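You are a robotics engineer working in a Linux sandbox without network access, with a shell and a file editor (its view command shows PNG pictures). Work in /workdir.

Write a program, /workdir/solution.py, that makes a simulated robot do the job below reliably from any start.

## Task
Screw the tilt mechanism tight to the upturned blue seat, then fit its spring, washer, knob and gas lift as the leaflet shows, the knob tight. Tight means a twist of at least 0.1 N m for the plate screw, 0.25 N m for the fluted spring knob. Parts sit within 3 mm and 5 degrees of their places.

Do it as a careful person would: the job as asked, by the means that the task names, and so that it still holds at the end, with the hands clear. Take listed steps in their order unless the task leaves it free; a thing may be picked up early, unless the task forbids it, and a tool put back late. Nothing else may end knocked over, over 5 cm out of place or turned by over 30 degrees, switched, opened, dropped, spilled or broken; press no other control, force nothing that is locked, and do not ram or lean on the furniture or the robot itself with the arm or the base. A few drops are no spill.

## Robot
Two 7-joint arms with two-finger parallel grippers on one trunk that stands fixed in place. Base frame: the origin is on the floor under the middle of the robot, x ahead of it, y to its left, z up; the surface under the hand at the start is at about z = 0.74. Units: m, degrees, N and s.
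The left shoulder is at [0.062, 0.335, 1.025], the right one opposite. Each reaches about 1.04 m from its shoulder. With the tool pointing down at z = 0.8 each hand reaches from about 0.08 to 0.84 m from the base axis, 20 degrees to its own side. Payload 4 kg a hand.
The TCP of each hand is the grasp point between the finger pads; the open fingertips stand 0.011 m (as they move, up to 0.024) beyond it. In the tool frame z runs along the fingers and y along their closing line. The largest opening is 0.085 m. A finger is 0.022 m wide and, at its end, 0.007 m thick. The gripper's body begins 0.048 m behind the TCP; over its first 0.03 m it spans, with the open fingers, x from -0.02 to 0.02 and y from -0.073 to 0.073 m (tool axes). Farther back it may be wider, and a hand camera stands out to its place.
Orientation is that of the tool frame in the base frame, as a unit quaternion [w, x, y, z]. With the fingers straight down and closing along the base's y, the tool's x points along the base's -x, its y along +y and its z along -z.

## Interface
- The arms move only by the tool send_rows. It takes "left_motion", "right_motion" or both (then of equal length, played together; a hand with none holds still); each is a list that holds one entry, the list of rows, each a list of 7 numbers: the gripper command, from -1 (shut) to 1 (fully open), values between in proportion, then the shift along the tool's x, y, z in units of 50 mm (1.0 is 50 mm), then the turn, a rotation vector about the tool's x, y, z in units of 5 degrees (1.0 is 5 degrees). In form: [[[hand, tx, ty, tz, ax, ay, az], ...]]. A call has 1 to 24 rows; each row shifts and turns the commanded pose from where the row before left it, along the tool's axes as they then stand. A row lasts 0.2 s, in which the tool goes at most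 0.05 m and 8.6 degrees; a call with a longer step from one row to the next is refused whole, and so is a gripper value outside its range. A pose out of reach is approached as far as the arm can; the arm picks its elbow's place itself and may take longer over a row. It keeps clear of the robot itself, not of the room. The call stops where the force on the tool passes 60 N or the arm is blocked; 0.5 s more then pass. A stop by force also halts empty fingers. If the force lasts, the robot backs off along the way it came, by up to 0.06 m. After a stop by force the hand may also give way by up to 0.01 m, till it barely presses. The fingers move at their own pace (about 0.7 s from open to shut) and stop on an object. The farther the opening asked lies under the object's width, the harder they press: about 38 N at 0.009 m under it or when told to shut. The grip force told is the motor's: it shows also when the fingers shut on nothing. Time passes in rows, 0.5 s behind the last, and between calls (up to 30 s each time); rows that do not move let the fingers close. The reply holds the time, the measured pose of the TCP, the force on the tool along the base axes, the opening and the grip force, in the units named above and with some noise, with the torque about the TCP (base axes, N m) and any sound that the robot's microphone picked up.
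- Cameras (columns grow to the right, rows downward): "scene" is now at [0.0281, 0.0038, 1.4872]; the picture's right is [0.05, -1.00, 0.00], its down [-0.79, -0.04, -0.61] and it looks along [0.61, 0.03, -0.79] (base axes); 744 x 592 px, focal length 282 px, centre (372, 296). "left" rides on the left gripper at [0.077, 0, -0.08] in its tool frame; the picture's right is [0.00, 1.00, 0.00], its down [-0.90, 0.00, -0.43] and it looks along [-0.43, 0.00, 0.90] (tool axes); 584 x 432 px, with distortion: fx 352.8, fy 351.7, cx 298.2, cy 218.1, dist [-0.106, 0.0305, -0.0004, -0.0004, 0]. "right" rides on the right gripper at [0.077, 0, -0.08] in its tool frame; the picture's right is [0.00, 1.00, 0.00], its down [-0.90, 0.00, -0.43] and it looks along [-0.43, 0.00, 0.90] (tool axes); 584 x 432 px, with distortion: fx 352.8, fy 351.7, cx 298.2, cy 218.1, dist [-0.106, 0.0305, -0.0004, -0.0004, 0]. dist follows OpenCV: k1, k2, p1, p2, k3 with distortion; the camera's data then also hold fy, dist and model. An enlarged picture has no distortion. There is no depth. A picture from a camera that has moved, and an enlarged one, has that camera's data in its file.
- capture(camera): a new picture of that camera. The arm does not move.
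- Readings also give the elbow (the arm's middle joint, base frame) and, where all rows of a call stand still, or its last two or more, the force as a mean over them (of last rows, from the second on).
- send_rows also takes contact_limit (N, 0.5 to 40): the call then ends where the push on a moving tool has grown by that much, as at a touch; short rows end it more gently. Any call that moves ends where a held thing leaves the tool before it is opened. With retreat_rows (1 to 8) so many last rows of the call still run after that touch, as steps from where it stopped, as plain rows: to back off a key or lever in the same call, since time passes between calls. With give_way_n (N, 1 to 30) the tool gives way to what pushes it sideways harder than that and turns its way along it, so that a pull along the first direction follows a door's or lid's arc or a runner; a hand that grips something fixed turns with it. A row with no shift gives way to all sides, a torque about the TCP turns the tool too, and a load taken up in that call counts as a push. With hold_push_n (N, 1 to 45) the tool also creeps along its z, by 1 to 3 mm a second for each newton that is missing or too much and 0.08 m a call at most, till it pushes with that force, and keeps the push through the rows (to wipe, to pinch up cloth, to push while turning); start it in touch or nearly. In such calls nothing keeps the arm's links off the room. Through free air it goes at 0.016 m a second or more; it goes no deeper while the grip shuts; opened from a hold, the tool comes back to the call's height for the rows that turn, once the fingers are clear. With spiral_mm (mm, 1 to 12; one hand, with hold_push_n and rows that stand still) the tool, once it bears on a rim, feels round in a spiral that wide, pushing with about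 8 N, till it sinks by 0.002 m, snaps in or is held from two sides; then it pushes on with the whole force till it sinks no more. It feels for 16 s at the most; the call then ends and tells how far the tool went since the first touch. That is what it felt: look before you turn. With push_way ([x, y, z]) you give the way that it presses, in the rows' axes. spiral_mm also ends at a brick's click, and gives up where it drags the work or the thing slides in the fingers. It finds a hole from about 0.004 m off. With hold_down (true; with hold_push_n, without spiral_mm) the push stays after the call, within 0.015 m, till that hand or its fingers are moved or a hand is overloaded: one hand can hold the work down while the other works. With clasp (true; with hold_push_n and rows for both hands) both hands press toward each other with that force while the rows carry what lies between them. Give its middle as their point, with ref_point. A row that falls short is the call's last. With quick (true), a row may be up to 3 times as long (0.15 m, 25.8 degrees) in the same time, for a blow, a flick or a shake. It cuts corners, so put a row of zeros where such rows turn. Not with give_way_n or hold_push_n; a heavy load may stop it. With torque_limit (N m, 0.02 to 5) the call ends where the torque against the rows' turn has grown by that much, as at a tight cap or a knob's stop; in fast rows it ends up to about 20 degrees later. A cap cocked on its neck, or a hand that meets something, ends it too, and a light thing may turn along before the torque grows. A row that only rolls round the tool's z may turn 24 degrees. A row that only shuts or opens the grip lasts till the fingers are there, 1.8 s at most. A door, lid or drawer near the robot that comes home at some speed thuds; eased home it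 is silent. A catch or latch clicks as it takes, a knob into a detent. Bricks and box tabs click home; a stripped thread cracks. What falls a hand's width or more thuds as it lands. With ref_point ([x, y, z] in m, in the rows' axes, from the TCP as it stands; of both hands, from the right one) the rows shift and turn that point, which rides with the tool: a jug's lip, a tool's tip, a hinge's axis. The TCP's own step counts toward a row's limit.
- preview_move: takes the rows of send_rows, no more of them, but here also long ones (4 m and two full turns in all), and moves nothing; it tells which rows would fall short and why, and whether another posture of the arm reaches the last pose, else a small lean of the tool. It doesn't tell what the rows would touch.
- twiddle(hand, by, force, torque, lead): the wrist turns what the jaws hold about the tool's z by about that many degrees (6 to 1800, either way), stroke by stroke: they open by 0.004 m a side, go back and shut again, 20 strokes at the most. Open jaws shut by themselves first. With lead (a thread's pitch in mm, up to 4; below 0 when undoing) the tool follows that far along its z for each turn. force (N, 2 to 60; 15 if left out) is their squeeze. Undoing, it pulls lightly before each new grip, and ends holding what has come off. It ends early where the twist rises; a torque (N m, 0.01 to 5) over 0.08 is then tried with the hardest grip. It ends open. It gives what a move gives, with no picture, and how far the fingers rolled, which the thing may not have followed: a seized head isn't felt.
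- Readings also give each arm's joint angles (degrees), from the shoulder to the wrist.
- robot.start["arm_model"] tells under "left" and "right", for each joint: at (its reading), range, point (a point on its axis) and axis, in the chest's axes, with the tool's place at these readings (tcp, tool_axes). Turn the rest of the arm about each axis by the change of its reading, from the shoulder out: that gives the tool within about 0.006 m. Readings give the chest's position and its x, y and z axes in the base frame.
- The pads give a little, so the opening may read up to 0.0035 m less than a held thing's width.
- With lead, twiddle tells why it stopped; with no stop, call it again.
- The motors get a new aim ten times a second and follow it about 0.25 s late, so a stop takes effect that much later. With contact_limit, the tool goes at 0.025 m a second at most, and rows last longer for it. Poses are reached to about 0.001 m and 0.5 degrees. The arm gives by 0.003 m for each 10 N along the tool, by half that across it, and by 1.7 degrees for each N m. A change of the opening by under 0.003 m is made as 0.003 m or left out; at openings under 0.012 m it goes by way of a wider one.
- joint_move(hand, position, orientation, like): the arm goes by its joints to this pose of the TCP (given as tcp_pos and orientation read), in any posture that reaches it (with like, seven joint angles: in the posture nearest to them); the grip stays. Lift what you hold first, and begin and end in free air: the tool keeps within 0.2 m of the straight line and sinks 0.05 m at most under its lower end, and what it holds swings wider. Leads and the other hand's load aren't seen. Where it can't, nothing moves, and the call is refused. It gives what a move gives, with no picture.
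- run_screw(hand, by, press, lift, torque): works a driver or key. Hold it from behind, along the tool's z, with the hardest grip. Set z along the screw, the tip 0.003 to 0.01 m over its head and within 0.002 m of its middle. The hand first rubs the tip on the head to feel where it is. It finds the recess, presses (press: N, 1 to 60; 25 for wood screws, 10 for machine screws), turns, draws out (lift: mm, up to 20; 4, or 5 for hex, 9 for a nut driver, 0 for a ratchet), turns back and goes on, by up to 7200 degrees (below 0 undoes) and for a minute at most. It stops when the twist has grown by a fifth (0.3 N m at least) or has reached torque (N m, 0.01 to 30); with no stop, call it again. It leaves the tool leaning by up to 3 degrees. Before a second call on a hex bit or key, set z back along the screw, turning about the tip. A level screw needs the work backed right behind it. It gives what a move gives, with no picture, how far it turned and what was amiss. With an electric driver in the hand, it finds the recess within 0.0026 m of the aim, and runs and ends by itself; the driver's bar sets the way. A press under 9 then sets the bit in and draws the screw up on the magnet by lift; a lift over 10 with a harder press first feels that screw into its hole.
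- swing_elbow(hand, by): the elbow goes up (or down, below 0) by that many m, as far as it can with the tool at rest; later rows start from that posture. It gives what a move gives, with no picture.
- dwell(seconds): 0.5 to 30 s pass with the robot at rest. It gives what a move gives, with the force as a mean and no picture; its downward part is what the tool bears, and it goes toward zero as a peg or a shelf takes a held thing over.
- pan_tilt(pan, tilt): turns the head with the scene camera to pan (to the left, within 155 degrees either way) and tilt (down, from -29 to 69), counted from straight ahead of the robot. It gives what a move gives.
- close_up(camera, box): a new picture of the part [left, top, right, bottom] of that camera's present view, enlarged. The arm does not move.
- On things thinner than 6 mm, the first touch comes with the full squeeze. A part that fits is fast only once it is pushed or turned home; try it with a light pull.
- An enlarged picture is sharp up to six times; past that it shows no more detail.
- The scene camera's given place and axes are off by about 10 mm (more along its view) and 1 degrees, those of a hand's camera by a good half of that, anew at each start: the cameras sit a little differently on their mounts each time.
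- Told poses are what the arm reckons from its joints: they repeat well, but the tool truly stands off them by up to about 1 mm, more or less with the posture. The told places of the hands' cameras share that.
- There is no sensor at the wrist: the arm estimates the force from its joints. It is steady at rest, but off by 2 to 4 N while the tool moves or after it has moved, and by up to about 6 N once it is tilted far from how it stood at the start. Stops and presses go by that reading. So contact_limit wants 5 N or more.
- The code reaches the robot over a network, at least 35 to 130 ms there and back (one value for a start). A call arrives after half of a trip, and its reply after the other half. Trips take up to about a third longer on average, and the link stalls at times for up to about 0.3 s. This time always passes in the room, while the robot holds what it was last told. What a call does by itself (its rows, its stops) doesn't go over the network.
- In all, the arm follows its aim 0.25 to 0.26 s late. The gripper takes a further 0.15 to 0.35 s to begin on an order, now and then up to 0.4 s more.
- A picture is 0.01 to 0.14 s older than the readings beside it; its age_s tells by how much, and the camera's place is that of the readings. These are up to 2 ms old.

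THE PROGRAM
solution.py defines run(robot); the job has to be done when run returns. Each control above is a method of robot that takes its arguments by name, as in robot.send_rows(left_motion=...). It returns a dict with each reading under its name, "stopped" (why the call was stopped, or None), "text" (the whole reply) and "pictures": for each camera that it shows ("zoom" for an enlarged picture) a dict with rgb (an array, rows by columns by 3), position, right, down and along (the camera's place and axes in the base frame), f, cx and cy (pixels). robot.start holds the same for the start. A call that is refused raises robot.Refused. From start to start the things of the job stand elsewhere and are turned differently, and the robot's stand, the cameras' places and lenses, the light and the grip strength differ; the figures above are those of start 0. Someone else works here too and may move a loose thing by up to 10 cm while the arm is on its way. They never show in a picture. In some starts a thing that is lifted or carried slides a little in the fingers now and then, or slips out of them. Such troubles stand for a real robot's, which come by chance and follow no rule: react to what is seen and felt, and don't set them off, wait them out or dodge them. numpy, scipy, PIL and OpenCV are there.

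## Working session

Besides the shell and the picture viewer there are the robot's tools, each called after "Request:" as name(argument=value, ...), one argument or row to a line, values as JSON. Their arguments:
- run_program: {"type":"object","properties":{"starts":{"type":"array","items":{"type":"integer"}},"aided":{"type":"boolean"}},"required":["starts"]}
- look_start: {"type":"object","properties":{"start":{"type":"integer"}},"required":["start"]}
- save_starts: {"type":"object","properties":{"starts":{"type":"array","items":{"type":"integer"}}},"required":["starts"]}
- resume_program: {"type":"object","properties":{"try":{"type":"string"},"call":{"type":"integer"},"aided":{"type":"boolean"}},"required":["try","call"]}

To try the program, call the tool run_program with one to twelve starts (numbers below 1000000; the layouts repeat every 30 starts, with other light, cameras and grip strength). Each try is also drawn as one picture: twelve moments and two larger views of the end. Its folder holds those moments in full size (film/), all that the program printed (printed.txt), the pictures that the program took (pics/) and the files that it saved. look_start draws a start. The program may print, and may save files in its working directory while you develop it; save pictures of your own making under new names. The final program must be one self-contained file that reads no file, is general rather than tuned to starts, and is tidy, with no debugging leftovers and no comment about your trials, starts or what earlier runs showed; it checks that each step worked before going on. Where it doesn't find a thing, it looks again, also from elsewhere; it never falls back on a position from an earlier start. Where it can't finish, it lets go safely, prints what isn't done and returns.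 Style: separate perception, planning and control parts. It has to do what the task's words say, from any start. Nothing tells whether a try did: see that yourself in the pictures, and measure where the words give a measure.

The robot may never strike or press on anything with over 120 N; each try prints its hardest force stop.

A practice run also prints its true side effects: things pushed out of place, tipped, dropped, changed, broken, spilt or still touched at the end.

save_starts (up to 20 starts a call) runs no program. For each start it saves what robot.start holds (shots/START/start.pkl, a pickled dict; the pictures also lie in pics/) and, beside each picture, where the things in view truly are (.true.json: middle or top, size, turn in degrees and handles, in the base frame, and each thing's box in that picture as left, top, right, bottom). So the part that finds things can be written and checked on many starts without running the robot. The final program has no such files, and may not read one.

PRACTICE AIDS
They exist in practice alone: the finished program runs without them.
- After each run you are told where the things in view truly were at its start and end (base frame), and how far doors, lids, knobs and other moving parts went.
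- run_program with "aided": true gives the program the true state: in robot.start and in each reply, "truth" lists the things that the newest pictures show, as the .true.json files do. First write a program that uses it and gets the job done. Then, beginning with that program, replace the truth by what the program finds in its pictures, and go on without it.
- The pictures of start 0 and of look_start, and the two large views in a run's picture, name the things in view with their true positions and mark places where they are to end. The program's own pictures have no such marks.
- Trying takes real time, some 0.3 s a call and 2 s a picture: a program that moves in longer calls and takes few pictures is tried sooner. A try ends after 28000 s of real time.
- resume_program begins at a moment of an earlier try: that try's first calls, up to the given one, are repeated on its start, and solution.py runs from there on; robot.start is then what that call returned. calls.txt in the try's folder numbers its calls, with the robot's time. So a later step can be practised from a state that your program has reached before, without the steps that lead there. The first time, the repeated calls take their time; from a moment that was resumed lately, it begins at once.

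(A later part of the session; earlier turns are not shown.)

```bash
cd /workdir; grep -n "## Done: finding the small" runs/044_start29/out.txt; grep -v "refused\|joint_move\|preview" runs/044_start29/out.txt | awk '/Done: finding the small/{f=1} f' | cut -c1-170 | head -90
```

```text
79:564 ## Done: finding the small parts. t=660
564 ## Done: finding the small parts. t=660
564 plan right screw [455.7 -227.7 743.9] final cost 2.8 -46 35 w [11.0]
572  near pick v77-77 [0.5 0.7 -0.9] q 0.52
579  took screw op [10.3] off [0.0 0.1 -0.2] F [-0.6  1.6  1.1]
592  near find_hole v78-79 [0.9 1.2 -0.0] q 0.61
593  held screw v80-80 foot [0.1 -0.1 -0.1] turn 0.4 q 0.53 err [0.0 0.8 1.2] tilt 0/1
598   lower to [789.5] foot [576.1 17.3 790.5] F [1.8 1.9 2.9]
598   insert True taps 1  -8.0 foot-mouth [-0.1 0.2 -8.0]
608  near find_hole v81-82 [0.2 0.2 0.0] q 0.89
608  near screw_height v81-82 [0.1 0.0 -0.0] q 0.75
608 screw 3 [-12.0] askew [0.1]
608 plan right screw [630.7 -296.5 752.8] final cost 4.0 -56 25 w [11.0]
615  near pick v83-83 [0.3 0.8 0.5] q 0.66
620  took screw op [10.3] off [0.2 -0.4 0.2] F [-0.7  1.3  1.3]
643  near find_hole v84-85 [0.6 0.2 -0.0] q 0.37
660  flat v86-87 [0.2 0.0 0.0] 0.05 q 0.79
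683  near find_hole v88-89 [1.5 0.7 0.0] q 0.39
684  held screw v90-90 foot [0.2 -0.4 -0.2] turn 0.5 q 0.59 err [0.4 0.5 1.3] tilt 0/1
711   lower to [789.0] foot [698.8 191.4 788.7] F [1.5 3.7 1.4]
711   insert True taps 1  -7.4 foot-mouth [-0.3 -0.2 -9.8]
726  near find_hole v91-92 [1.5 0.0 -0.0] q 0.69
726  near screw_height v91-92 [-0.7 -0.4 0.1] q 0.81
726 screw 0 [-11.9] askew [0.8]
726 plan right screw [472.2 -281.5 749.0] rest cost 1.0 0 29 w [11.0]
736  near pick v93-93 [-0.3 0.0 -0.5] q 0.66
742  took screw op [10.8] off [0.3 -0.3 -0.2] F [1.4 1.6 2.1]
752   set down, lowerings 1
761 round screw v94-96 [535.5 -360.3 743.3] from [-0.7 0.8 2.2] q 0.47 err [0.5 -0.3 -0.7] tilt 81/81
761 plan right screw [471.8 -173.3 748.8] rest cost 1.5 -2 29 w [11.0]
768  near pick v97-97 [-1.4 0.1 -0.7] q 0.69
775  took screw op [10.8] off [-0.3 -0.5 -1.2] F [3.  1.4 1.5]
785   set down, lowerings 1
794 round screw v98-100 [567.9 -402.5 743.6] from [-0.8 -0.9 1.9] q 0.44 err [-0.1 0.5 -0.4] tilt 81/81
794 plan right screw [567.9 -402.5 743.6] final cost 3.3 -51 30 w [11.0]
799  near pick v101-101 [0.3 -0.2 -0.8] q 0.66
806  took screw op [10.3] off [0.5 0.0 0.3] F [1.2 2.5 1.2]
817  near find_hole v102-103 [0.5 1.0 -0.0] q 0.65
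818  held screw v104-104 foot [-0.1 0.3 0.0] turn 0.9 q 0.61 err [0.5 1.2 0.4] tilt 1/1
823   lower to [789.5] foot [719.6 16.7 789.8] F [ 2.3  2.5 -0.2]
823   insert True taps 1  -8.2 foot-mouth [-0.5 -0.1 -8.2]
836  near find_hole v105-106 [1.8 0.3 0.0] q 0.83
836  near screw_height v105-106 [-1.8 -0.4 -0.1] q 0.76
836 screw 1 [-12.1] askew [0.2]
836 plan right screw [535.5 -360.3 743.3] rest cost 0.7 -6 -6 w [11.0]
843  near pick v107-107 [-0.5 0.4 0.5] q 0.59
850  took screw op [10.3] off [-0.9 0.4 -0.4] F [0.9 2.6 0.7]
860   set down, lowerings 1
869 round screw v108-110 [595.2 -357.5 743.6] from [0.8 -0.2 1.9] q 0.44 err [-0.8 0.5 -0.4] tilt 81/81
869 plan right screw [595.2 -357.5 743.6] final cost 3.7 -46 35 w [11.0]
875  near pick v111-111 [0.3 0.2 0.4] q 0.59
882  took screw op [10.3] off [-0.5 0.0 -0.0] F [1.5 1.4 1.5]
893  near find_hole v112-113 [0.7 1.9 0.0] q 0.61
894  held screw v114-114 foot [0.1 0.0 -0.3] turn 0.5 q 0.60 err [0.3 1.1 0.6] tilt 1/0
902   lower to [789.8] foot [597.7 191.6 790.2] F [-0.9  3.9  1.1]
902   insert True taps 1  -8.1 foot-mouth [-0.6 -1.1 -8.1]
915  near find_hole v115-116 [-0.0 -0.0 0.0] q 0.91
915  near screw_height v115-116 [0.8 -0.1 0.1] q 0.77
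915 screw 2 [-11.9] askew [0.7]
927 level electric driver v117-118 [756.1 -177.9 746.0] -2.3 q 0.66 err [0.1 0.1 -42.5] tilt 0/0
932  near take_standing v119-119 [-0.7 0.2 1.3] q 0.68
939  took electric driver op [44.4] off [-0.2 -0.3 0.3] F [0.8 2.4 2. ]
951  near find_hole v120-121 [2.0 1.9 0.0] q 0.78
951  near screw_height v120-121 [0.4 -0.4 0.3] q 0.77
951 screw 0 [-11.7] askew [0.6]
952  held electric driver v122-122 foot [1.2 1.2 0.0] turn 0.7 q 0.55 err [-1.2 -0.4 -42.8] tilt 1/0
962    send_rows None ['heard: click']
964   drive True seat [([0.648, 0.105, 0.767], -90.0)]
975  near find_hole v123-124 [3.3 2.9 -0.0] q 0.76
975  near screw_height v123-124 [-0.6 -1.1 -4.0] q 0.72
975 screw 0 [-16.0] askew [1.3]
983  near find_hole v125-126 [1.5 1.0 -0.0] q 0.83
983  near screw_height v125-126 [0.7 -0.1 -0.3] q 0.72
983 screw 3 [-12.3] askew [0.7]
984  held electric driver v127-127 foot [3.9 -0.6 3.0] turn 1.7 q 0.56 err [-1.9 0.0 -40.2] tilt 2/3
997   drive False seat [([0.648, 0.104, 0.767], -90.0)]
1004  near find_hole v128-129 [0.9 0.9 -0.0] q 0.79
1004  near screw_height v128-129 [0.2 -0.1 -0.0] q 0.74
1004 screw 3 [-12.0] askew [0.2]
1005  held electric driver v130-130 foot [-0.9 0.1 -0.0] turn 0.4 q 0.63 err [-2.2 0.2 -39.8] tilt 2/3
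1017   drive False seat [([0.648, 0.104, 0.767], -90.0)]
1023  near find_hole v131-132 [2.1 0.8 0.0] q 0.81
1023  near screw_height v131-132 [0.2 -0.0 0.1] q 0.73
1023 screw 3 [-11.9] askew [0.2]
1024  held electric driver v133-133 foot [0.0 0.5 0.3] turn 0.2 q 0.63 err [-3.1 0.6 -39.1] tilt 2/3
1037   drive False seat [([0.648, 0.104, 0.767], -90.0)]
1043  near find_hole v134-135 [1.3 0.6 -0.0] q 0.82
1043  near screw_height v134-135 [0.2 -0.0 -0.0] q 0.74
1043 screw 3 [-12.0] askew [0.2]
1044  held electric driver v136-136 foot [1.4 0.8 0.3] turn 0.7 q 0.63 err [-2.9 0.2 -39.9] tilt 3/3
1055   drive False seat [([0.648, 0.104, 0.767], -90.0)]
```

```bash
cd /workdir; grep -v "refused\|joint_move\|preview" runs/044_start29/out.txt | awk '$1>1055' | grep "held\|drive \|^[0-9]* screw\|##" | cut -c1-150 | head -60; awk '$1>=952 && $1<=1040' runs/044_start29/trace.txt | cut -c1-190
```

```text
1061 screw 3 [-12.3] askew [0.4]
1062  held electric driver v139-139 foot [-1.1 0.1 0.5] turn 0.5 q 0.63 err [-3.5 0.5 -39.4] tilt 2/5
1075   drive False seat [([0.648, 0.104, 0.767], -90.0)]
1081 screw 3 [-11.9] askew [0.1]
1082  held electric driver v142-142 foot [-1.1 -0.0 -0.1] turn 0.4 q 0.62 err [-3.9 -0.2 -39.1] tilt 2/4
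1093   drive False seat [([0.648, 0.104, 0.767], -90.0)]
1099 screw 3 [-12.3] askew [0.3]
1100  held electric driver v145-145 foot [-1.6 0.2 -0.1] turn 0.7 q 0.64 err [-4.2 0.9 -39.8] tilt 1/5
1112   drive False seat [([0.648, 0.104, 0.767], -90.0)]
1118 screw 3 [-12.1] askew [0.2]
1119  held electric driver v148-148 foot [-0.2 -0.4 0.0] turn 0.2 q 0.64 err [-4.4 0.5 -39.9] tilt 1/5
1131   drive False seat [([0.648, 0.104, 0.767], -90.0)]
1137 screw 3 [-11.9] askew [0.0]
1138  held electric driver v151-151 foot [-1.6 0.3 -0.1] turn 0.7 q 0.66 err [-4.7 0.8 -38.4] tilt 1/5
1151   drive False seat [([0.648, 0.104, 0.767], -90.0)]
1151 ## Mishap: the driver does not tighten the screw. t=1384
1193 screw 3 [-12.1] askew [0.8]
1194  held electric driver v158-158 foot [-0.4 -0.3 0.1] turn 0.2 q 0.68 err [-2.1 -3.1 -40.3] tilt 1/5
1206   drive False seat [([0.648, 0.104, 0.767], -90.0)]
1212 screw 3 [-12.1] askew [0.3]
1213  held electric driver v161-161 foot [-0.5 -1.7 0.2] turn 0.7 q 0.64 err [-2.3 -5.3 -39.6] tilt 1/7
1225   drive False seat [([0.648, 0.104, 0.767], -90.0)]
1231 screw 3 [-12.1] askew [0.4]
1232  held electric driver v164-164 foot [-0.6 -1.7 0.5] turn 0.8 q 0.67 err [-2.7 -6.2 -39.2] tilt 1/7
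1245   drive False seat [([0.648, 0.104, 0.767], -90.0)]
1251 screw 3 [-11.7] askew [0.2]
1252  held electric driver v167-167 foot [-0.2 -2.0 0.4] turn 0.8 q 0.65 err [-2.4 -7.4 -39.0] tilt 3/9
1264   drive False seat [([0.648, 0.104, 0.767], -90.0)]
1270 screw 3 [-12.4] askew [0.9]
1271  held electric driver v170-170 foot [-0.5 -0.5 0.2] turn 0.3 q 0.63 err [-4.9 -6.4 -39.7] tilt 2/9
1287   drive False seat [([0.648, 0.104, 0.767], -90.0)]
1308 screw 3 [-11.7] askew [0.4]
1309  held electric driver v173-173 foot [-3.4 -0.9 0.2] turn 1.4 q 0.62 err [-9.4 0.1 -38.6] tilt 4/10
1320   drive False seat [([0.648, 0.104, 0.767], -90.0)]
1327 screw 3 [-12.1] askew [0.8]
1328  held electric driver v176-176 foot [-2.8 -0.4 0.5] turn 1.2 q 0.63 err [-10.6 -0.2 -38.9] tilt 5/12
1340   drive False seat [([0.648, 0.104, 0.767], -90.0)]
1346 screw 3 [-12.5] askew [0.2]
1347  held electric driver v179-179 foot [-1.8 0.4 0.6] turn 0.8 q 0.61 err [-11.1 0.0 -37.6] tilt 6/12
1359   drive False seat [([0.648, 0.104, 0.767], -90.0)]
1366 screw 3 [-12.4] askew [1.8]
1367  held electric driver v182-182 foot [-2.5 0.2 0.5] turn 1.1 q 0.64 err [-12.1 0.3 -38.2] tilt 7/13
1377   drive False seat [([0.648, 0.104, 0.767], -90.0)]
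1377 ## Mishap: the driver does not tighten the screw. t=1666
1413 screw 3 [-12.2] askew [0.4]
1414  held electric driver v187-187 foot [-0.7 -2.2 0.6] turn 1.0 q 0.62 err [-4.0 -12.7 -39.3] tilt 8/14
1426   drive False seat [([0.648, 0.104, 0.767], -90.0)]
1432 screw 3 [-12.8] askew [0.7]
1433  held electric driver v190-190 foot [-0.5 -0.7 -0.1] turn 0.3 q 0.58 err [-7.3 -13.1 -39.8] tilt 8/17
1450   drive False seat [([0.648, 0.104, 0.767], -90.0)]
1456 screw 3 [-13.1] askew [0.1]
1457  held electric driver v193-193 foot [0.1 -0.0 -0.0] turn 0.1 q 0.57 err [-10.8 -10.6 -39.5] tilt 8/17
1467   drive False seat [([0.648, 0.104, 0.767], -90.0)]
1473 screw 3 [-13.4] askew [0.3]
1474  held electric driver v196-196 foot [-0.3 -1.1 -0.0] turn 0.4 q 0.57 err [-8.1 -13.9 -39.7] tilt 9/18
1485   drive False seat [([0.648, 0.104, 0.767], -90.0)]
1492 screw 3 [-13.4] askew [0.1]
1493  held electric driver v199-199 foot [-2.0 -1.6 0.3] turn 1.0 q 0.53 err [-12.3 -12.8 -39.3] tilt 10/20
1505   drive False seat [([0.648, 0.104, 0.767], -90.0)]
1513 screw 3 [-13.4] askew [0.2]
954 1154.9 send_rows r 3  [676.0 121.1 1016.7] F [3.3, 4.2, -1.8] T [-0.46, 0.29, -0.09] op [44.0] 
955 1156.3 send_rows r 4  [696.1 190.0 1016.5] F [2.3, 3.7, -1.7] T [-0.52, 0.16, -0.02] op [44.0] 
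956 1157.6 send_rows r 4  [696.0 188.7 956.7] F [2.4, 4.9, -2.0] T [-0.61, 0.24, -0.25] op [44.0] 
957 1158.6 send_rows r 2  [696.0 190.1 947.6] F [1.4, 3.8, -1.0] T [-0.47, 0.14, -0.06] op [44.0] 
958 1159.5 send_rows r 2  [696.0 188.6 947.4] F [2.6, 4.5, -0.9] T [-0.6, 0.3, -0.14] op [44.0] 
959 1160.5 send_rows r 2  [696.0 189.9 947.2] F [2.3, 4.2, -0.9] T [-0.62, 0.22, -0.1] op [44.0] 
960 1162.7 send_rows r 6 {'contact_limit': 5} [695.7 190.1 944.0] F [1.2, 3.2, 0.3] T [-0.41, -0.07, -0.1] op [44.0] stopped in row 6 (right hand): the force
961 1165.3 send_rows r 10 {'hold_push_n': 15} [696.3 191.2 938.2] F [2.6, 3.8, 10.0] T [-0.49, 0.11, -0.02] op [42.5] 
962 1167.8 send_rows r 10 {'hold_push_n': 15} [696.6 190.6 935.3] F [2.0, 4.7, 11.3] T [-0.47, 0.15, 0.37] op [42.0] 
963 1169.0 send_rows r 3  [696.7 190.7 935.2] F [3.2, 5.2, 5.2] T [-0.23, 0.09, -0.07] op [42.0] 
964 1170.3 send_rows r 4  [696.0 189.8 947.2] F [2.3, 3.1, -2.7] T [-0.29, 0.08, -0.14] op [42.0] 
967 1171.5 send_rows r 2  [695.8 189.5 968.1] F [0.6, 4.8, -1.4] T [-0.6, 0.06, -0.31] op [42.0] 
968 1173.0 send_rows r 4  [642.6 159.1 974.0] F [1.7, 4.3, -4.5] T [-0.23, -0.05, -0.21] op [42.0] 
969 1173.9 send_rows r 2  [641.6 160.2 976.3] F [2.1, 4.3, -2.8] T [-0.33, 0.1, -0.21] op [42.0] 
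972 1175.0 send_rows r 2  [641.6 160.2 994.2] F [2.0, 3.5, -3.0] T [-0.39, 0.06, -0.14] op [42.0] 
973 1176.2 send_rows r 3  [670.3 130.9 995.8] F [0.6, 4.0, -2.2] T [-0.47, -0.03, -0.18] op [42.0] 
974 1177.1 send_rows r 2  [669.0 130.9 974.9] F [2.3, 5.6, -2.4] T [-0.58, 0.03, -0.21] op [42.0] 
978 1178.9 send_rows r 3  [669.3 130.8 1019.1] F [1.2, 4.1, -2.7] T [-0.44, 0.05, -0.18] op [42.0] 
979 1181.6 send_rows r 11  [512.0 33.3 1020.9] F [2.1, 2.2, -2.6] T [-0.14, 0.27, -0.21] op [42.0] 
980 1183.0 send_rows r 4  [510.9 32.8 958.6] F [0.1, 2.6, -1.2] T [-0.16, 0.21, -0.21] op [42.0] 
982 1184.2 send_rows r 3  [511.5 -6.8 960.2] F [2.2, 1.3, -2.9] T [0.04, 0.27, -0.06] op [42.0] 
986 1186.4 send_rows r 4  [574.3 16.5 953.3] F [0.3, 1.5, -2.6] T [-0.17, -0.02, -0.16] op [42.0] 
987 1187.4 send_rows r 2  [572.3 17.1 954.8] F [0.7, 1.8, -3.3] T [-0.08, -0.02, -0.13] op [42.0] 
988 1188.3 send_rows r 2  [573.0 16.7 943.6] F [2.4, 2.2, -3.3] T [-0.11, 0.15, -0.2] op [42.0] 
989 1189.3 send_rows r 2  [573.6 16.5 945.9] F [2.1, 2.3, -1.9] T [-0.13, 0.29, -0.32] op [42.0] 
990 1190.2 send_rows r 2  [573.1 17.6 944.4] F [0.9, 1.9, -1.5] T [-0.14, 0.2, -0.28] op [42.0] 
991 1192.0 send_rows r 6 {'contact_limit': 5} [573.0 17.4 936.8] F [1.5, 1.5, -1.5] T [0.01, 0.35, -0.04] op [42.0] 
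992 1194.5 send_rows r 10 {'hold_push_n': 15} [574.4 21.3 934.5] F [3.4, 6.6, 11.0] T [0.03, 0.06, -0.33] op [42.0] 
993 1197.1 send_rows r 10 {'hold_push_n': 15} [574.4 21.3 934.5] F [3.0, 6.2, 13.2] T [0.15, 0.12, -0.37] op [42.0] 
994 1199.6 send_rows r 10 {'hold_push_n': 15} [575.4 21.6 934.5] F [1.7, 5.0, 11.8] T [0.24, -0.18, -0.33] op [42.0] 
995 1202.2 send_rows r 10 {'hold_push_n': 15} [575.4 21.5 934.4] F [3.0, 6.5, 9.9] T [0.23, -0.23, -0.34] op [42.0] 
996 1203.3 send_rows r 3  [573.8 19.7 934.4] F [1.9, 3.4, 4.9] T [0.19, 0.03, -0.16] op [42.0] 
997 1204.7 send_rows r 4  [573.4 16.5 947.7] F [3.4, 3.9, -3.3] T [-0.43, 0.41, -0.46] op [42.0] 
1000 1206.2 send_rows r 4  [512.7 33.9 959.5] F [2.6, 3.4, -2.1] T [-0.15, 0.31, -0.29] op [42.0] 
1001 1207.1 send_rows r 2  [514.4 33.9 959.8] F [2.2, 3.3, -2.1] T [-0.25, 0.3, -0.3] op [42.0] 
1003 1208.3 send_rows r 3  [512.4 -6.6 960.5] F [1.4, 3.4, -2.7] T [-0.24, 0.25, -0.37] op [42.0] 
1007 1210.5 send_rows r 4  [573.4 16.9 955.5] F [1.8, 1.6, -4.4] T [-0.21, -0.02, -0.25] op [42.0] 
1008 1211.5 send_rows r 2  [571.3 16.7 954.4] F [2.6, 1.2, -3.3] T [-0.02, 0.17, -0.17] op [42.0] 
1009 1212.4 send_rows r 2  [572.0 16.4 945.2] F [0.1, 0.6, -1.2] T [0.05, 0.22, 0.01] op [42.0] 
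1010 1213.4 send_rows r 2  [572.1 17.2 945.9] F [0.1, 1.1, -1.2] T [-0.02, 0.23, -0.09] op [42.0] 
1011 1215.1 send_rows r 6 {'contact_limit': 5} [572.2 17.1 939.0] F [-0.2, 2.2, -1.7] T [-0.39, 0.29, -0.26] op [42.0] 
1012 1217.7 send_rows r 10 {'hold_push_n': 15} [574.3 21.5 934.2] F [4.1, 3.1, 10.7] T [0.76, -0.36, 0.07] op [42.0] 
1013 1220.2 send_rows r 10 {'hold_push_n': 15} [575.5 21.4 934.0] F [2.8, 3.7, 11.2] T [0.42, -0.51, -0.04] op [42.0] 
1014 1222.8 send_rows r 10 {'hold_push_n': 15} [574.7 21.3 934.2] F [4.7, 5.4, 10.5] T [0.34, -0.27, -0.31] op [42.0] 
1015 1225.3 send_rows r 10 {'hold_push_n': 15} [574.5 21.7 934.2] F [2.3, 5.4, 11.2] T [0.03, -0.25, -0.31] op [42.0] 
1016 1226.5 send_rows r 3  [573.1 19.9 934.0] F [0.4, 5.9, 4.6] T [0.05, 0.07, -0.27] op [42.0] 
1017 1227.8 send_rows r 4  [573.1 17.2 948.5] F [2.2, 3.5, -5.0] T [-0.23, -0.13, -0.42] op [42.0] 
1020 1229.6 send_rows r 4  [512.4 33.3 961.6] F [3.3, 2.2, -1.9] T [-0.1, 0.4, -0.22] op [42.0] 
1022 1230.8 send_rows r 3  [512.6 -6.2 960.9] F [1.5, 1.9, -3.8] T [-0.2, 0.17, -0.12] op [42.0] 
1026 1232.9 send_rows r 4  [573.0 16.8 952.8] F [2.4, 0.5, -1.7] T [-0.02, 0.39, -0.11] op [42.0] 
1027 1233.9 send_rows r 2  [573.2 16.8 953.2] F [2.5, 0.8, -1.6] T [-0.04, 0.4, -0.05] op [42.0] 
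1028 1234.8 send_rows r 2  [573.7 17.2 943.5] F [0.1, 2.0, -2.1] T [-0.16, -0.02, -0.09] op [42.0] 
1029 1235.8 send_rows r 2  [572.8 16.6 944.7] F [0.8, 3.2, -1.1] T [-0.22, 0.12, -0.35] op [42.0] 
1030 1236.7 send_rows r 2  [573.6 16.5 943.4] F [0.6, 1.5, -1.4] T [-0.12, 0.28, -0.17] op [42.0] 
1031 1238.3 send_rows r 6 {'contact_limit': 5} [573.4 16.7 942.9] F [0.9, 1.2, -0.9] T [-0.04, 0.16, -0.09] op [42.0] stopped in row 5 (right hand): the force
1032 1240.8 send_rows r 10 {'hold_push_n': 15} [574.2 20.4 934.0] F [2.7, 6.3, 8.8] T [0.44, 0.06, -0.18] op [42.0] 
1033 1243.4 send_rows r 10 {'hold_push_n': 15} [575.3 20.9 933.9] F [4.4, 5.7, 10.2] T [0.74, -0.13, -0.01] op [42.0] 
1034 1246.0 send_rows r 10 {'hold_push_n': 15} [575.3 20.7 933.9] F [3.4, 5.6, 10.2] T [0.39, -0.14, -0.25] op [42.0] 
1035 1248.5 send_rows r 10 {'hold_push_n': 15} [575.4 20.7 933.9] F [3.2, 7.6, 9.7] T [0.75, -0.48, -0.3] op [42.0] 
1036 1249.7 send_rows r 3  [573.3 18.9 934.1] F [0.6, 4.2, 5.2] T [0.29, 0.34, -0.18] op [42.0] 
1037 1251.0 send_rows r 4  [573.6 16.6 947.5] F [2.0, 2.1, -3.0] T [-0.2, 0.14, -0.22] op [42.0] 
1040 1252.5 send_rows r 4  [513.0 33.1 960.4] F [1.1, 4.1, -4.5] T [-0.27, -0.04, -0.5] op [42.0] 
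```

```bash
cd /workdir; python3 dev/fits.py 044_start29 120-136 c4 w440; cat dev/fits.py | head -30; ls runs/044_start29/film | head -20
```

```text
# usage: fits.py RUN v1 v2 ... : shows the views with last fitted outlines
exec(open('/workdir/dev/env.py').read())
run=sys.argv[1];ids=[];cols=3;w=584;raw=False
for a in sys.argv[2:]:
    if a.startswith('c'): cols=int(a[1:])
    elif a.startswith('w'): w=int(a[1:])
    elif a=='raw': raw=True
    elif '-' in a: ids+=list(range(int(a.split('-')[0]),int(a.split('-')[1])+1))
    else: ids.append(int(a))
d=(glob.glob(f'/workdir/runs/{run}')+glob.glob(f'/workdir/runs/{run}*'))[0]
F=pickle.load(open(d+'/fits.pkl','rb')) if os.path.exists(d+'/fits.pkl') else []
ims=[]
for i in ids:
    v=load(run,'v%03d.pkl'%i)[0];im=draw(v)
    if not raw:
        for f in [f for f in F if f[0]==i][-1:]: draw(v,f[1],im=im,r=2 if w<500 else 1)
    ims.append(label(im,'%d %s'%(i,v.d['tag'])))
show(ims,min(cols,len(ims)),w)
00_0s.png
01_49s.png
02_124s.png
03_195s.png
04_303s.png
05_464s.png
06_716s.png
07_885s.png
08_1097s.png
09_1351s.png
10_1845s.png
11_2140s.png
```

View /workdir/pics/s.png

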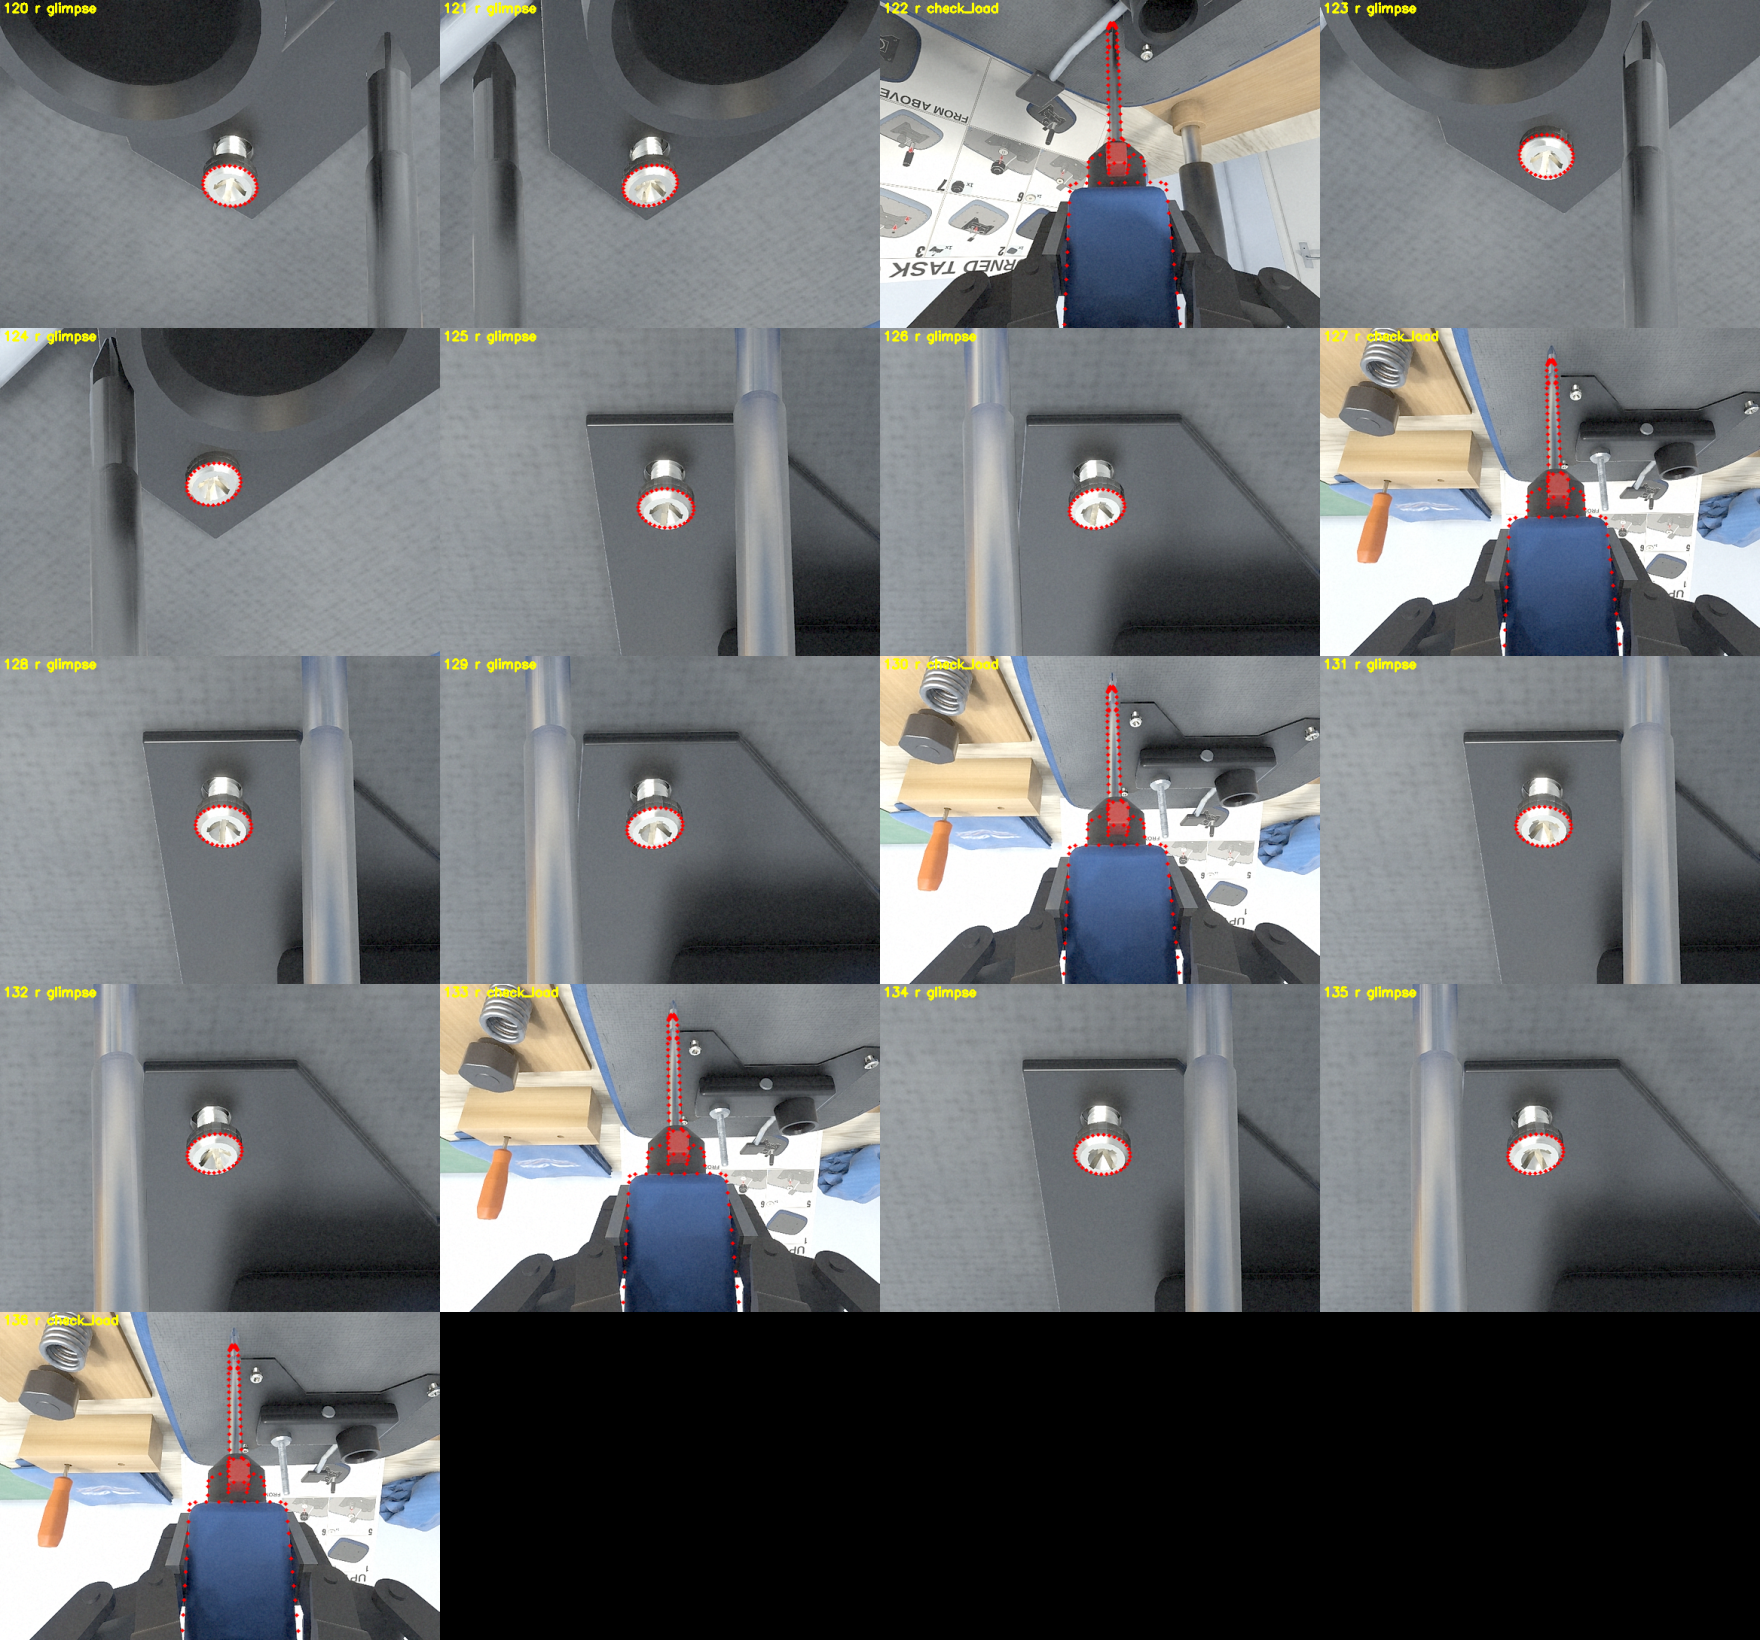

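```bash
cd /workdir; cat dev/env.py dev/n1.py | head -70; grep -n "DRIVER" -A9 src/b3_models.py | head -60
```

```text
import pickle,sys,glob,json,os,time
for _f in sorted(glob.glob('/workdir/src/[a-c]*.py')): exec(compile(open(_f).read(),_f,'exec'))
np.set_printoptions(precision=4,suppress=True,linewidth=170)
def toolpose(o,h,z=None):
    w,x,y,zz=o[h+'_orientation']; T=Pose(o[h+'_tcp_pos'],Rotation.from_quat([x,y,zz,w]).as_matrix())
    if z is not None: T=Pose(T.p,camera_pose(z).R@MOUNT.R.T)
    return T
def draw(view,outline=None,col=(255,0,0),im=None,gamma=0.6,r=1):
    if im is None: im=np.ascontiguousarray((255*(view.rgb/255.)**gamma).astype(np.uint8))
    if outline is not None:
        for u,v in view.project(np.atleast_2d(outline)[:,:3]):
            if abs(u)<5000 and abs(v)<5000: cv2.circle(im,(int(round(u*8)),int(round(v*8))),8*r,col,-1,cv2.LINE_AA,3)
    return im
def show(ims,cols=3,w=584,name='s'):
    ims=[cv2.resize(i,(w,int(i.shape[0]*w/i.shape[1])),interpolation=cv2.INTER_AREA) for i in ims];h=max(i.shape[0] for i in ims)
    W=np.zeros((h*((len(ims)+cols-1)//cols),w*cols,3),np.uint8)
    for k,i in enumerate(ims): W[k//cols*h:k//cols*h+i.shape[0],k%cols*w:k%cols*w+w]=i if i.ndim==3 else i[...,None]
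    cv2.imwrite(f'/workdir/pics/{name}.png',W[...,::-1])
def label(im,t): cv2.putText(im,str(t),(4,16),0,0.55,(255,255,0),2); return im
def load(run,pat='v*.pkl'):
    out=[]
    for f in sorted(glob.glob((glob.glob(f'/workdir/runs/{run}')+glob.glob(f'/workdir/runs/{run}*'))[0]+'/'+pat)):
        d=pickle.load(open(f,'rb'))
        if 'png' in d: d['rgb']=cv2.imdecode(d['png'],1)
        v=View(d,Pose(d['p'],d['R'])).without(fingers_of(d));v.d=d;v.name=os.path.basename(f)[1:4];out.append(v)
    return out
def sheet(V,cols=4,w=480,gamma=0.7): show([label(draw(v,gamma=gamma),v.name+' '+v.d['tag']) for v in V],cols,w)

def fingers_of(d):
    if d.get('mount') is None: return ()
    T=Pose(d['p'],d['R'])@Pose(*d['mount']).inverse();r=d['readings']
    side=min(('left','right'),key=lambda h:norm(T.p-r[h+'_tcp_pos']))
    d['tool']=T;d['side']=side;d['opening']=r[side+'_opening']
    return moved(joined(*finger_shapes(r[side+'_opening'])),T)
def truth_of(run): return pickle.load(open(f'/workdir/runs/{run}/truth.pkl','rb'))
import re
exec(open('/workdir/dev/env.py').read())
cv2.setNumThreads(1)
NAMES={'seat':'blue task seat','tilt mechanism':'small tilt mechanism','parts board':'knob board','electric driver':'electric cross screwdriver','gas lift':'short gas lift','screw':'plate screw','spring':'tilt spring','washer':'spring washer','knob':'fluted spring knob'}
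K={k.name:k for k in list(globals().values()) if isinstance(k,Kind)}
def mm(v): return '['+' '.join('%.1f'%x for x in np.ravel(v)*1000)+']'
def err(V,k,pose):
    c=pose(k.middle+(0.04*X if k is MECHANISM else 0));T=[t for t in V[0].d['truth'] or [] if t['name']==NAMES[k.name]]
    return mm(c-min(T,key=lambda t:norm(c-t['centre']))['centre']) if T else '-'
def each(runs,pat):
    for dd in sorted(glob.glob('/workdir/runs/'+runs)):
        run=os.path.basename(dd);txt=open(dd+'/out.txt').read();F={}
        for f in pickle.load(open(dd+'/fits.pkl','rb')): F.setdefault(f[0],[]).append(f)
        for m in re.finditer(pat,txt):
            V=[load(run,'v%03d.pkl'%i)[0] for i in range(int(m['a']),int(m['b'])+1)]
            yield run,m,V,F[int(m['a'])],txt
if __name__=='__main__':
  if sys.argv[1]=='level':
    for run,m,V,F,txt in each(sys.argv[2],r'level (?P<k>gas lift|electric driver) v(?P<a>\d+)-(?P<b>\d+) .* q (?P<q>\S+) err (?P<e>\[.*\])'):
        if int(m['a'])>147 and run=='034_start25': continue
        k=K[m['k']];t=time.time();p,q=find_level(V,k,Pose(*F[0][2]),0.07,10*(k is DRIVER),above(k,HOLDERS[k]+0.002))
        print(run,m['a'],k.name[:3],m['q'],m['e'],'-> %.2f'%q,err(V,k,p),'%.1fs'%(time.time()-t))
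  if sys.argv[1]=='proud':
    for run,m,V,F,txt in each(sys.argv[2],r'near proud v(?P<a>\d+)-(?P<b>\d+) .* q (?P<q>\S+)\n\d+ inspect (?P<k>[a-z ]+) \[.*?\] err (?P<e>\[.*\])'):
        k=K[m['k']];t=time.time();p,q=find_near(V,k.outline,Pose(*F[0][2]),[7,7,12],1.2)
        print(run,m['a'],k.name[:3],m['q'],m['e'],'-> %.2f'%q,err(V,k,p),'%.1fs'%(time.time()-t))
146:DRIVER = Kind(
147-    "electric driver",
148-    joined(drum(0.5, 0, 8), drum(3, 7, 23), drum(3.2, 22, 95), drum(14, 97, 120),
149-           block(-17, 17, -21, 21, 112, 221, 5), block(-27, 17, -4, 4, 97, 107)), 5,
150-    [(lattice((-20, 20), (-12, 12), (130, 165, 205)), "blue", 1.0),
151-     (lattice([-26], [0], (99, 105)), "red", 0.7), (lattice([0], (-32, 32), (95, 110)), "red", -0.3),
152-     (lattice([-35], (-40, -10, 20), (15, 50)), "brown", 0.6),
153-     (lattice([-35], [70], (15, 40)), "brown", -0.3)],
154-    bit_edges, width=43)
155-GAS_LIFT = Kind(
--
180:HOLDERS = {DRIVER: 0.064, GAS_LIFT: 0.040}
181-# What stands round the things that are looked for, each in that thing's frame.
182-SURROUNDINGS = {
183-    SEAT: joined(block(210, 420, -220, 220, -55, 215), block(240, 500, -600, 600, -55, 70)),
184-    MECHANISM: block(-95, 235, -115, 115, -9, -0.5),
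185-    GAS_LIFT: drum(26, 0, 40),
186:    DRIVER: joined(block(-37, 37, -140, 54, -6, 64), drum(18, 64, 192, 0, -86))}
187-
188-
189-class Thing:
190-    """One thing of a kind, where it was last seen."""
191-
192-    def __init__(self, kind, pose):
193-        self.kind, self.pose = kind, pose
194-        self.sure = self.fitted = False
195-        self.failed, self.moves = [], 0
```

```bash
cd /workdir; cat src/b3_models.py | head -120
```

```text
# ---- The kinds of things. Each has its frame's origin at its foot and z pointing up. ----

class Kind:
    """What is known of a kind of thing: its shape, its edges and its colours.

    details(eye) gives edges beyond those of the solids, all of which count unless edged says
    which; marks lists (points, feature, weight) for a rough search by colour. A round thing may
    lean at any of the tilts, and lies on a flat at one of the rests; mask names a feature that
    gives its silhouette.
    """

    def __init__(self, name, shape, spacing, marks=(), details=None, edged=None, width=0.0,
                 tilts=(0,), rests=(0,), mask=None):
        self.name, self.shape, self.spacing, self.width = name, shape, spacing * MM, width * MM
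        self.tilts, self.rests, self.mask = tilts, rests, mask
        self.marks = [(np.array(points) * MM, feature, weight) for points, feature, weight in marks]
        self.details, self.edged = details, shape if edged is None else edged
        self.skin = skin(shape, 2 * self.spacing)
        low, high = self.skin.min(0), self.skin.max(0)
        self.length, self.middle = high[2], level([0, 0], (low[2] + high[2]) / 2)
        self.radius = norm(self.skin - self.middle).max()

    def outline(self, eye):
        """The edges that are seen from an eye placed in the thing's own frame."""
        parts = [solid_edges(solid, eye, self.spacing) for solid in self.edged]
        parts += [self.details(eye)] if self.details else []
        outline = np.vstack(parts)
        return outline[~hidden(self.shape, outline[:, :3], eye)]


def circle(radius, z, count=8):
    return [radius * heading(a) + z * UP for a in np.arange(count) * 360 / count]


def lattice(xs, ys, zs):
    return list(itertools.product(xs, ys, zs))


def face_rings(*rings, count=16):
    """Details that are circles about the axis, given as (radius, height) in mm."""
    return lambda eye: np.vstack([ring(z * MM * UP, radius * MM, count) for radius, z in rings])


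PLATE_THICKNESS, KNOB_PITCH = 0.003, 0.00125
HOLES = np.array([[50, 87.5, 0], [72, -87.5, 0], [-50, 87.5, 0], [-72, -87.5, 0]]) * MM
PLATE_HALF = np.array([[61.5, 101.7], [63.5, 72.5], [39.5, 42.2], [39.5, -32.5],
                       [84.6, -72.2], [84.6, -101.7]]) * MM
RACK_HOLES = np.array(lattice([-75], (-66, -22, 22, 66), [9])) * MM
SOCKET_TOP, STUD_TOP = np.array([0, 32.3, 56]) * MM, np.array([0, -53.6, 98]) * MM


def hole_edges(eye, centre=np.zeros(3), count=10):
    """What is seen of a hole in the plate: all of its top and the far half of its foot."""
    return np.vstack([ring(centre + 2.7 * MM * UP, 0.004, 2 * count),
                      ring(centre + 0.3 * MM * UP, 0.004, count, 0, bearing(eye - centre) + 100, 160)])


def all_hole_edges(eye, count=10):
    return np.vstack([hole_edges(eye, hole, count) for hole in HOLES])


def stud_edges(eye):
    return np.vstack([flanks(STUD_TOP, 0.004, 0.048, STUD_TOP[2] - 0.002, eye, 10),
                      ring(STUD_TOP, 0.003, 8, 0, bearing(eye - STUD_TOP) + 100, 160)])


def plate_edges(eye, count=10, spacing=0.006):
    parts = [all_hole_edges(eye, count)]
    corners = np.vstack([PLATE_HALF, PLATE_HALF[::-1] * [-1, 1]])
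    for a, b in zip(corners, np.roll(corners, -1, 0)):
        facing = np.dot([a[1] - b[1], b[0] - a[0]], eye[:2] - a) > 0
        z = 0 if facing else PLATE_THICKNESS
        parts.append(line(level(a, z), level(b, z), int(norm(b - a) / spacing) + 1))
    return np.vstack(parts)


def mechanism_edges(eye):
    return np.vstack([plate_edges(eye, 4), stud_edges(eye),
                      ring(SOCKET_TOP, 0.0195, 12), ring(SOCKET_TOP, 0.0165, 12)])


def corner_edges(eye, hole, empty=True):
    """The plate's edges near a hole, and the hole itself if it is empty."""
    plate = plate_edges(eye, 0, 0.006 if empty else 0.002)
    return np.vstack([hole_edges(eye, hole, 10 * empty), plate[norm(plate[:, :3] - hole) < 0.026]])


def socket_edges(eye):
    return np.vstack([ring(SOCKET_TOP, 0.0195, 24), ring(SOCKET_TOP, 0.0165, 24),
                      flanks(SOCKET_TOP, 0.0195, 0.034, 0.054, eye, 6)])


def head_edges(eye):
    """The bright top of an upright screw, seen steeply."""
    return ring(0.0228 * UP, 0.0054, 32, -1)


def bore_edges(centre=np.zeros(3), count=16):
    return ring(centre - 0.65 * MM * UP, 0.0034, count, 1)


def insert_edges(eye):
    return np.vstack([part for hole in HOLES for part in (ring(hole, 0.0068, 16), bore_edges(hole))])


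def bit_edges(eye):
    return flanks(np.zeros(3), 0.9 * MM, 0.3 * MM, 6.5 * MM, eye, 8, 2.9 * MM)


def rack_edges(eye):
    return np.vstack([ring(hole, 3.15 * MM, 6, 1) for hole in RACK_HOLES])


NOTHING = joined()

SEAT = Kind(
    "seat", block(-174, 174, -192, 192, -55, -0.3, 100), 20,
    [(lattice((-120, 0, 120), (-140, -50, 50, 140), [0]), "grey", 1.0),
```

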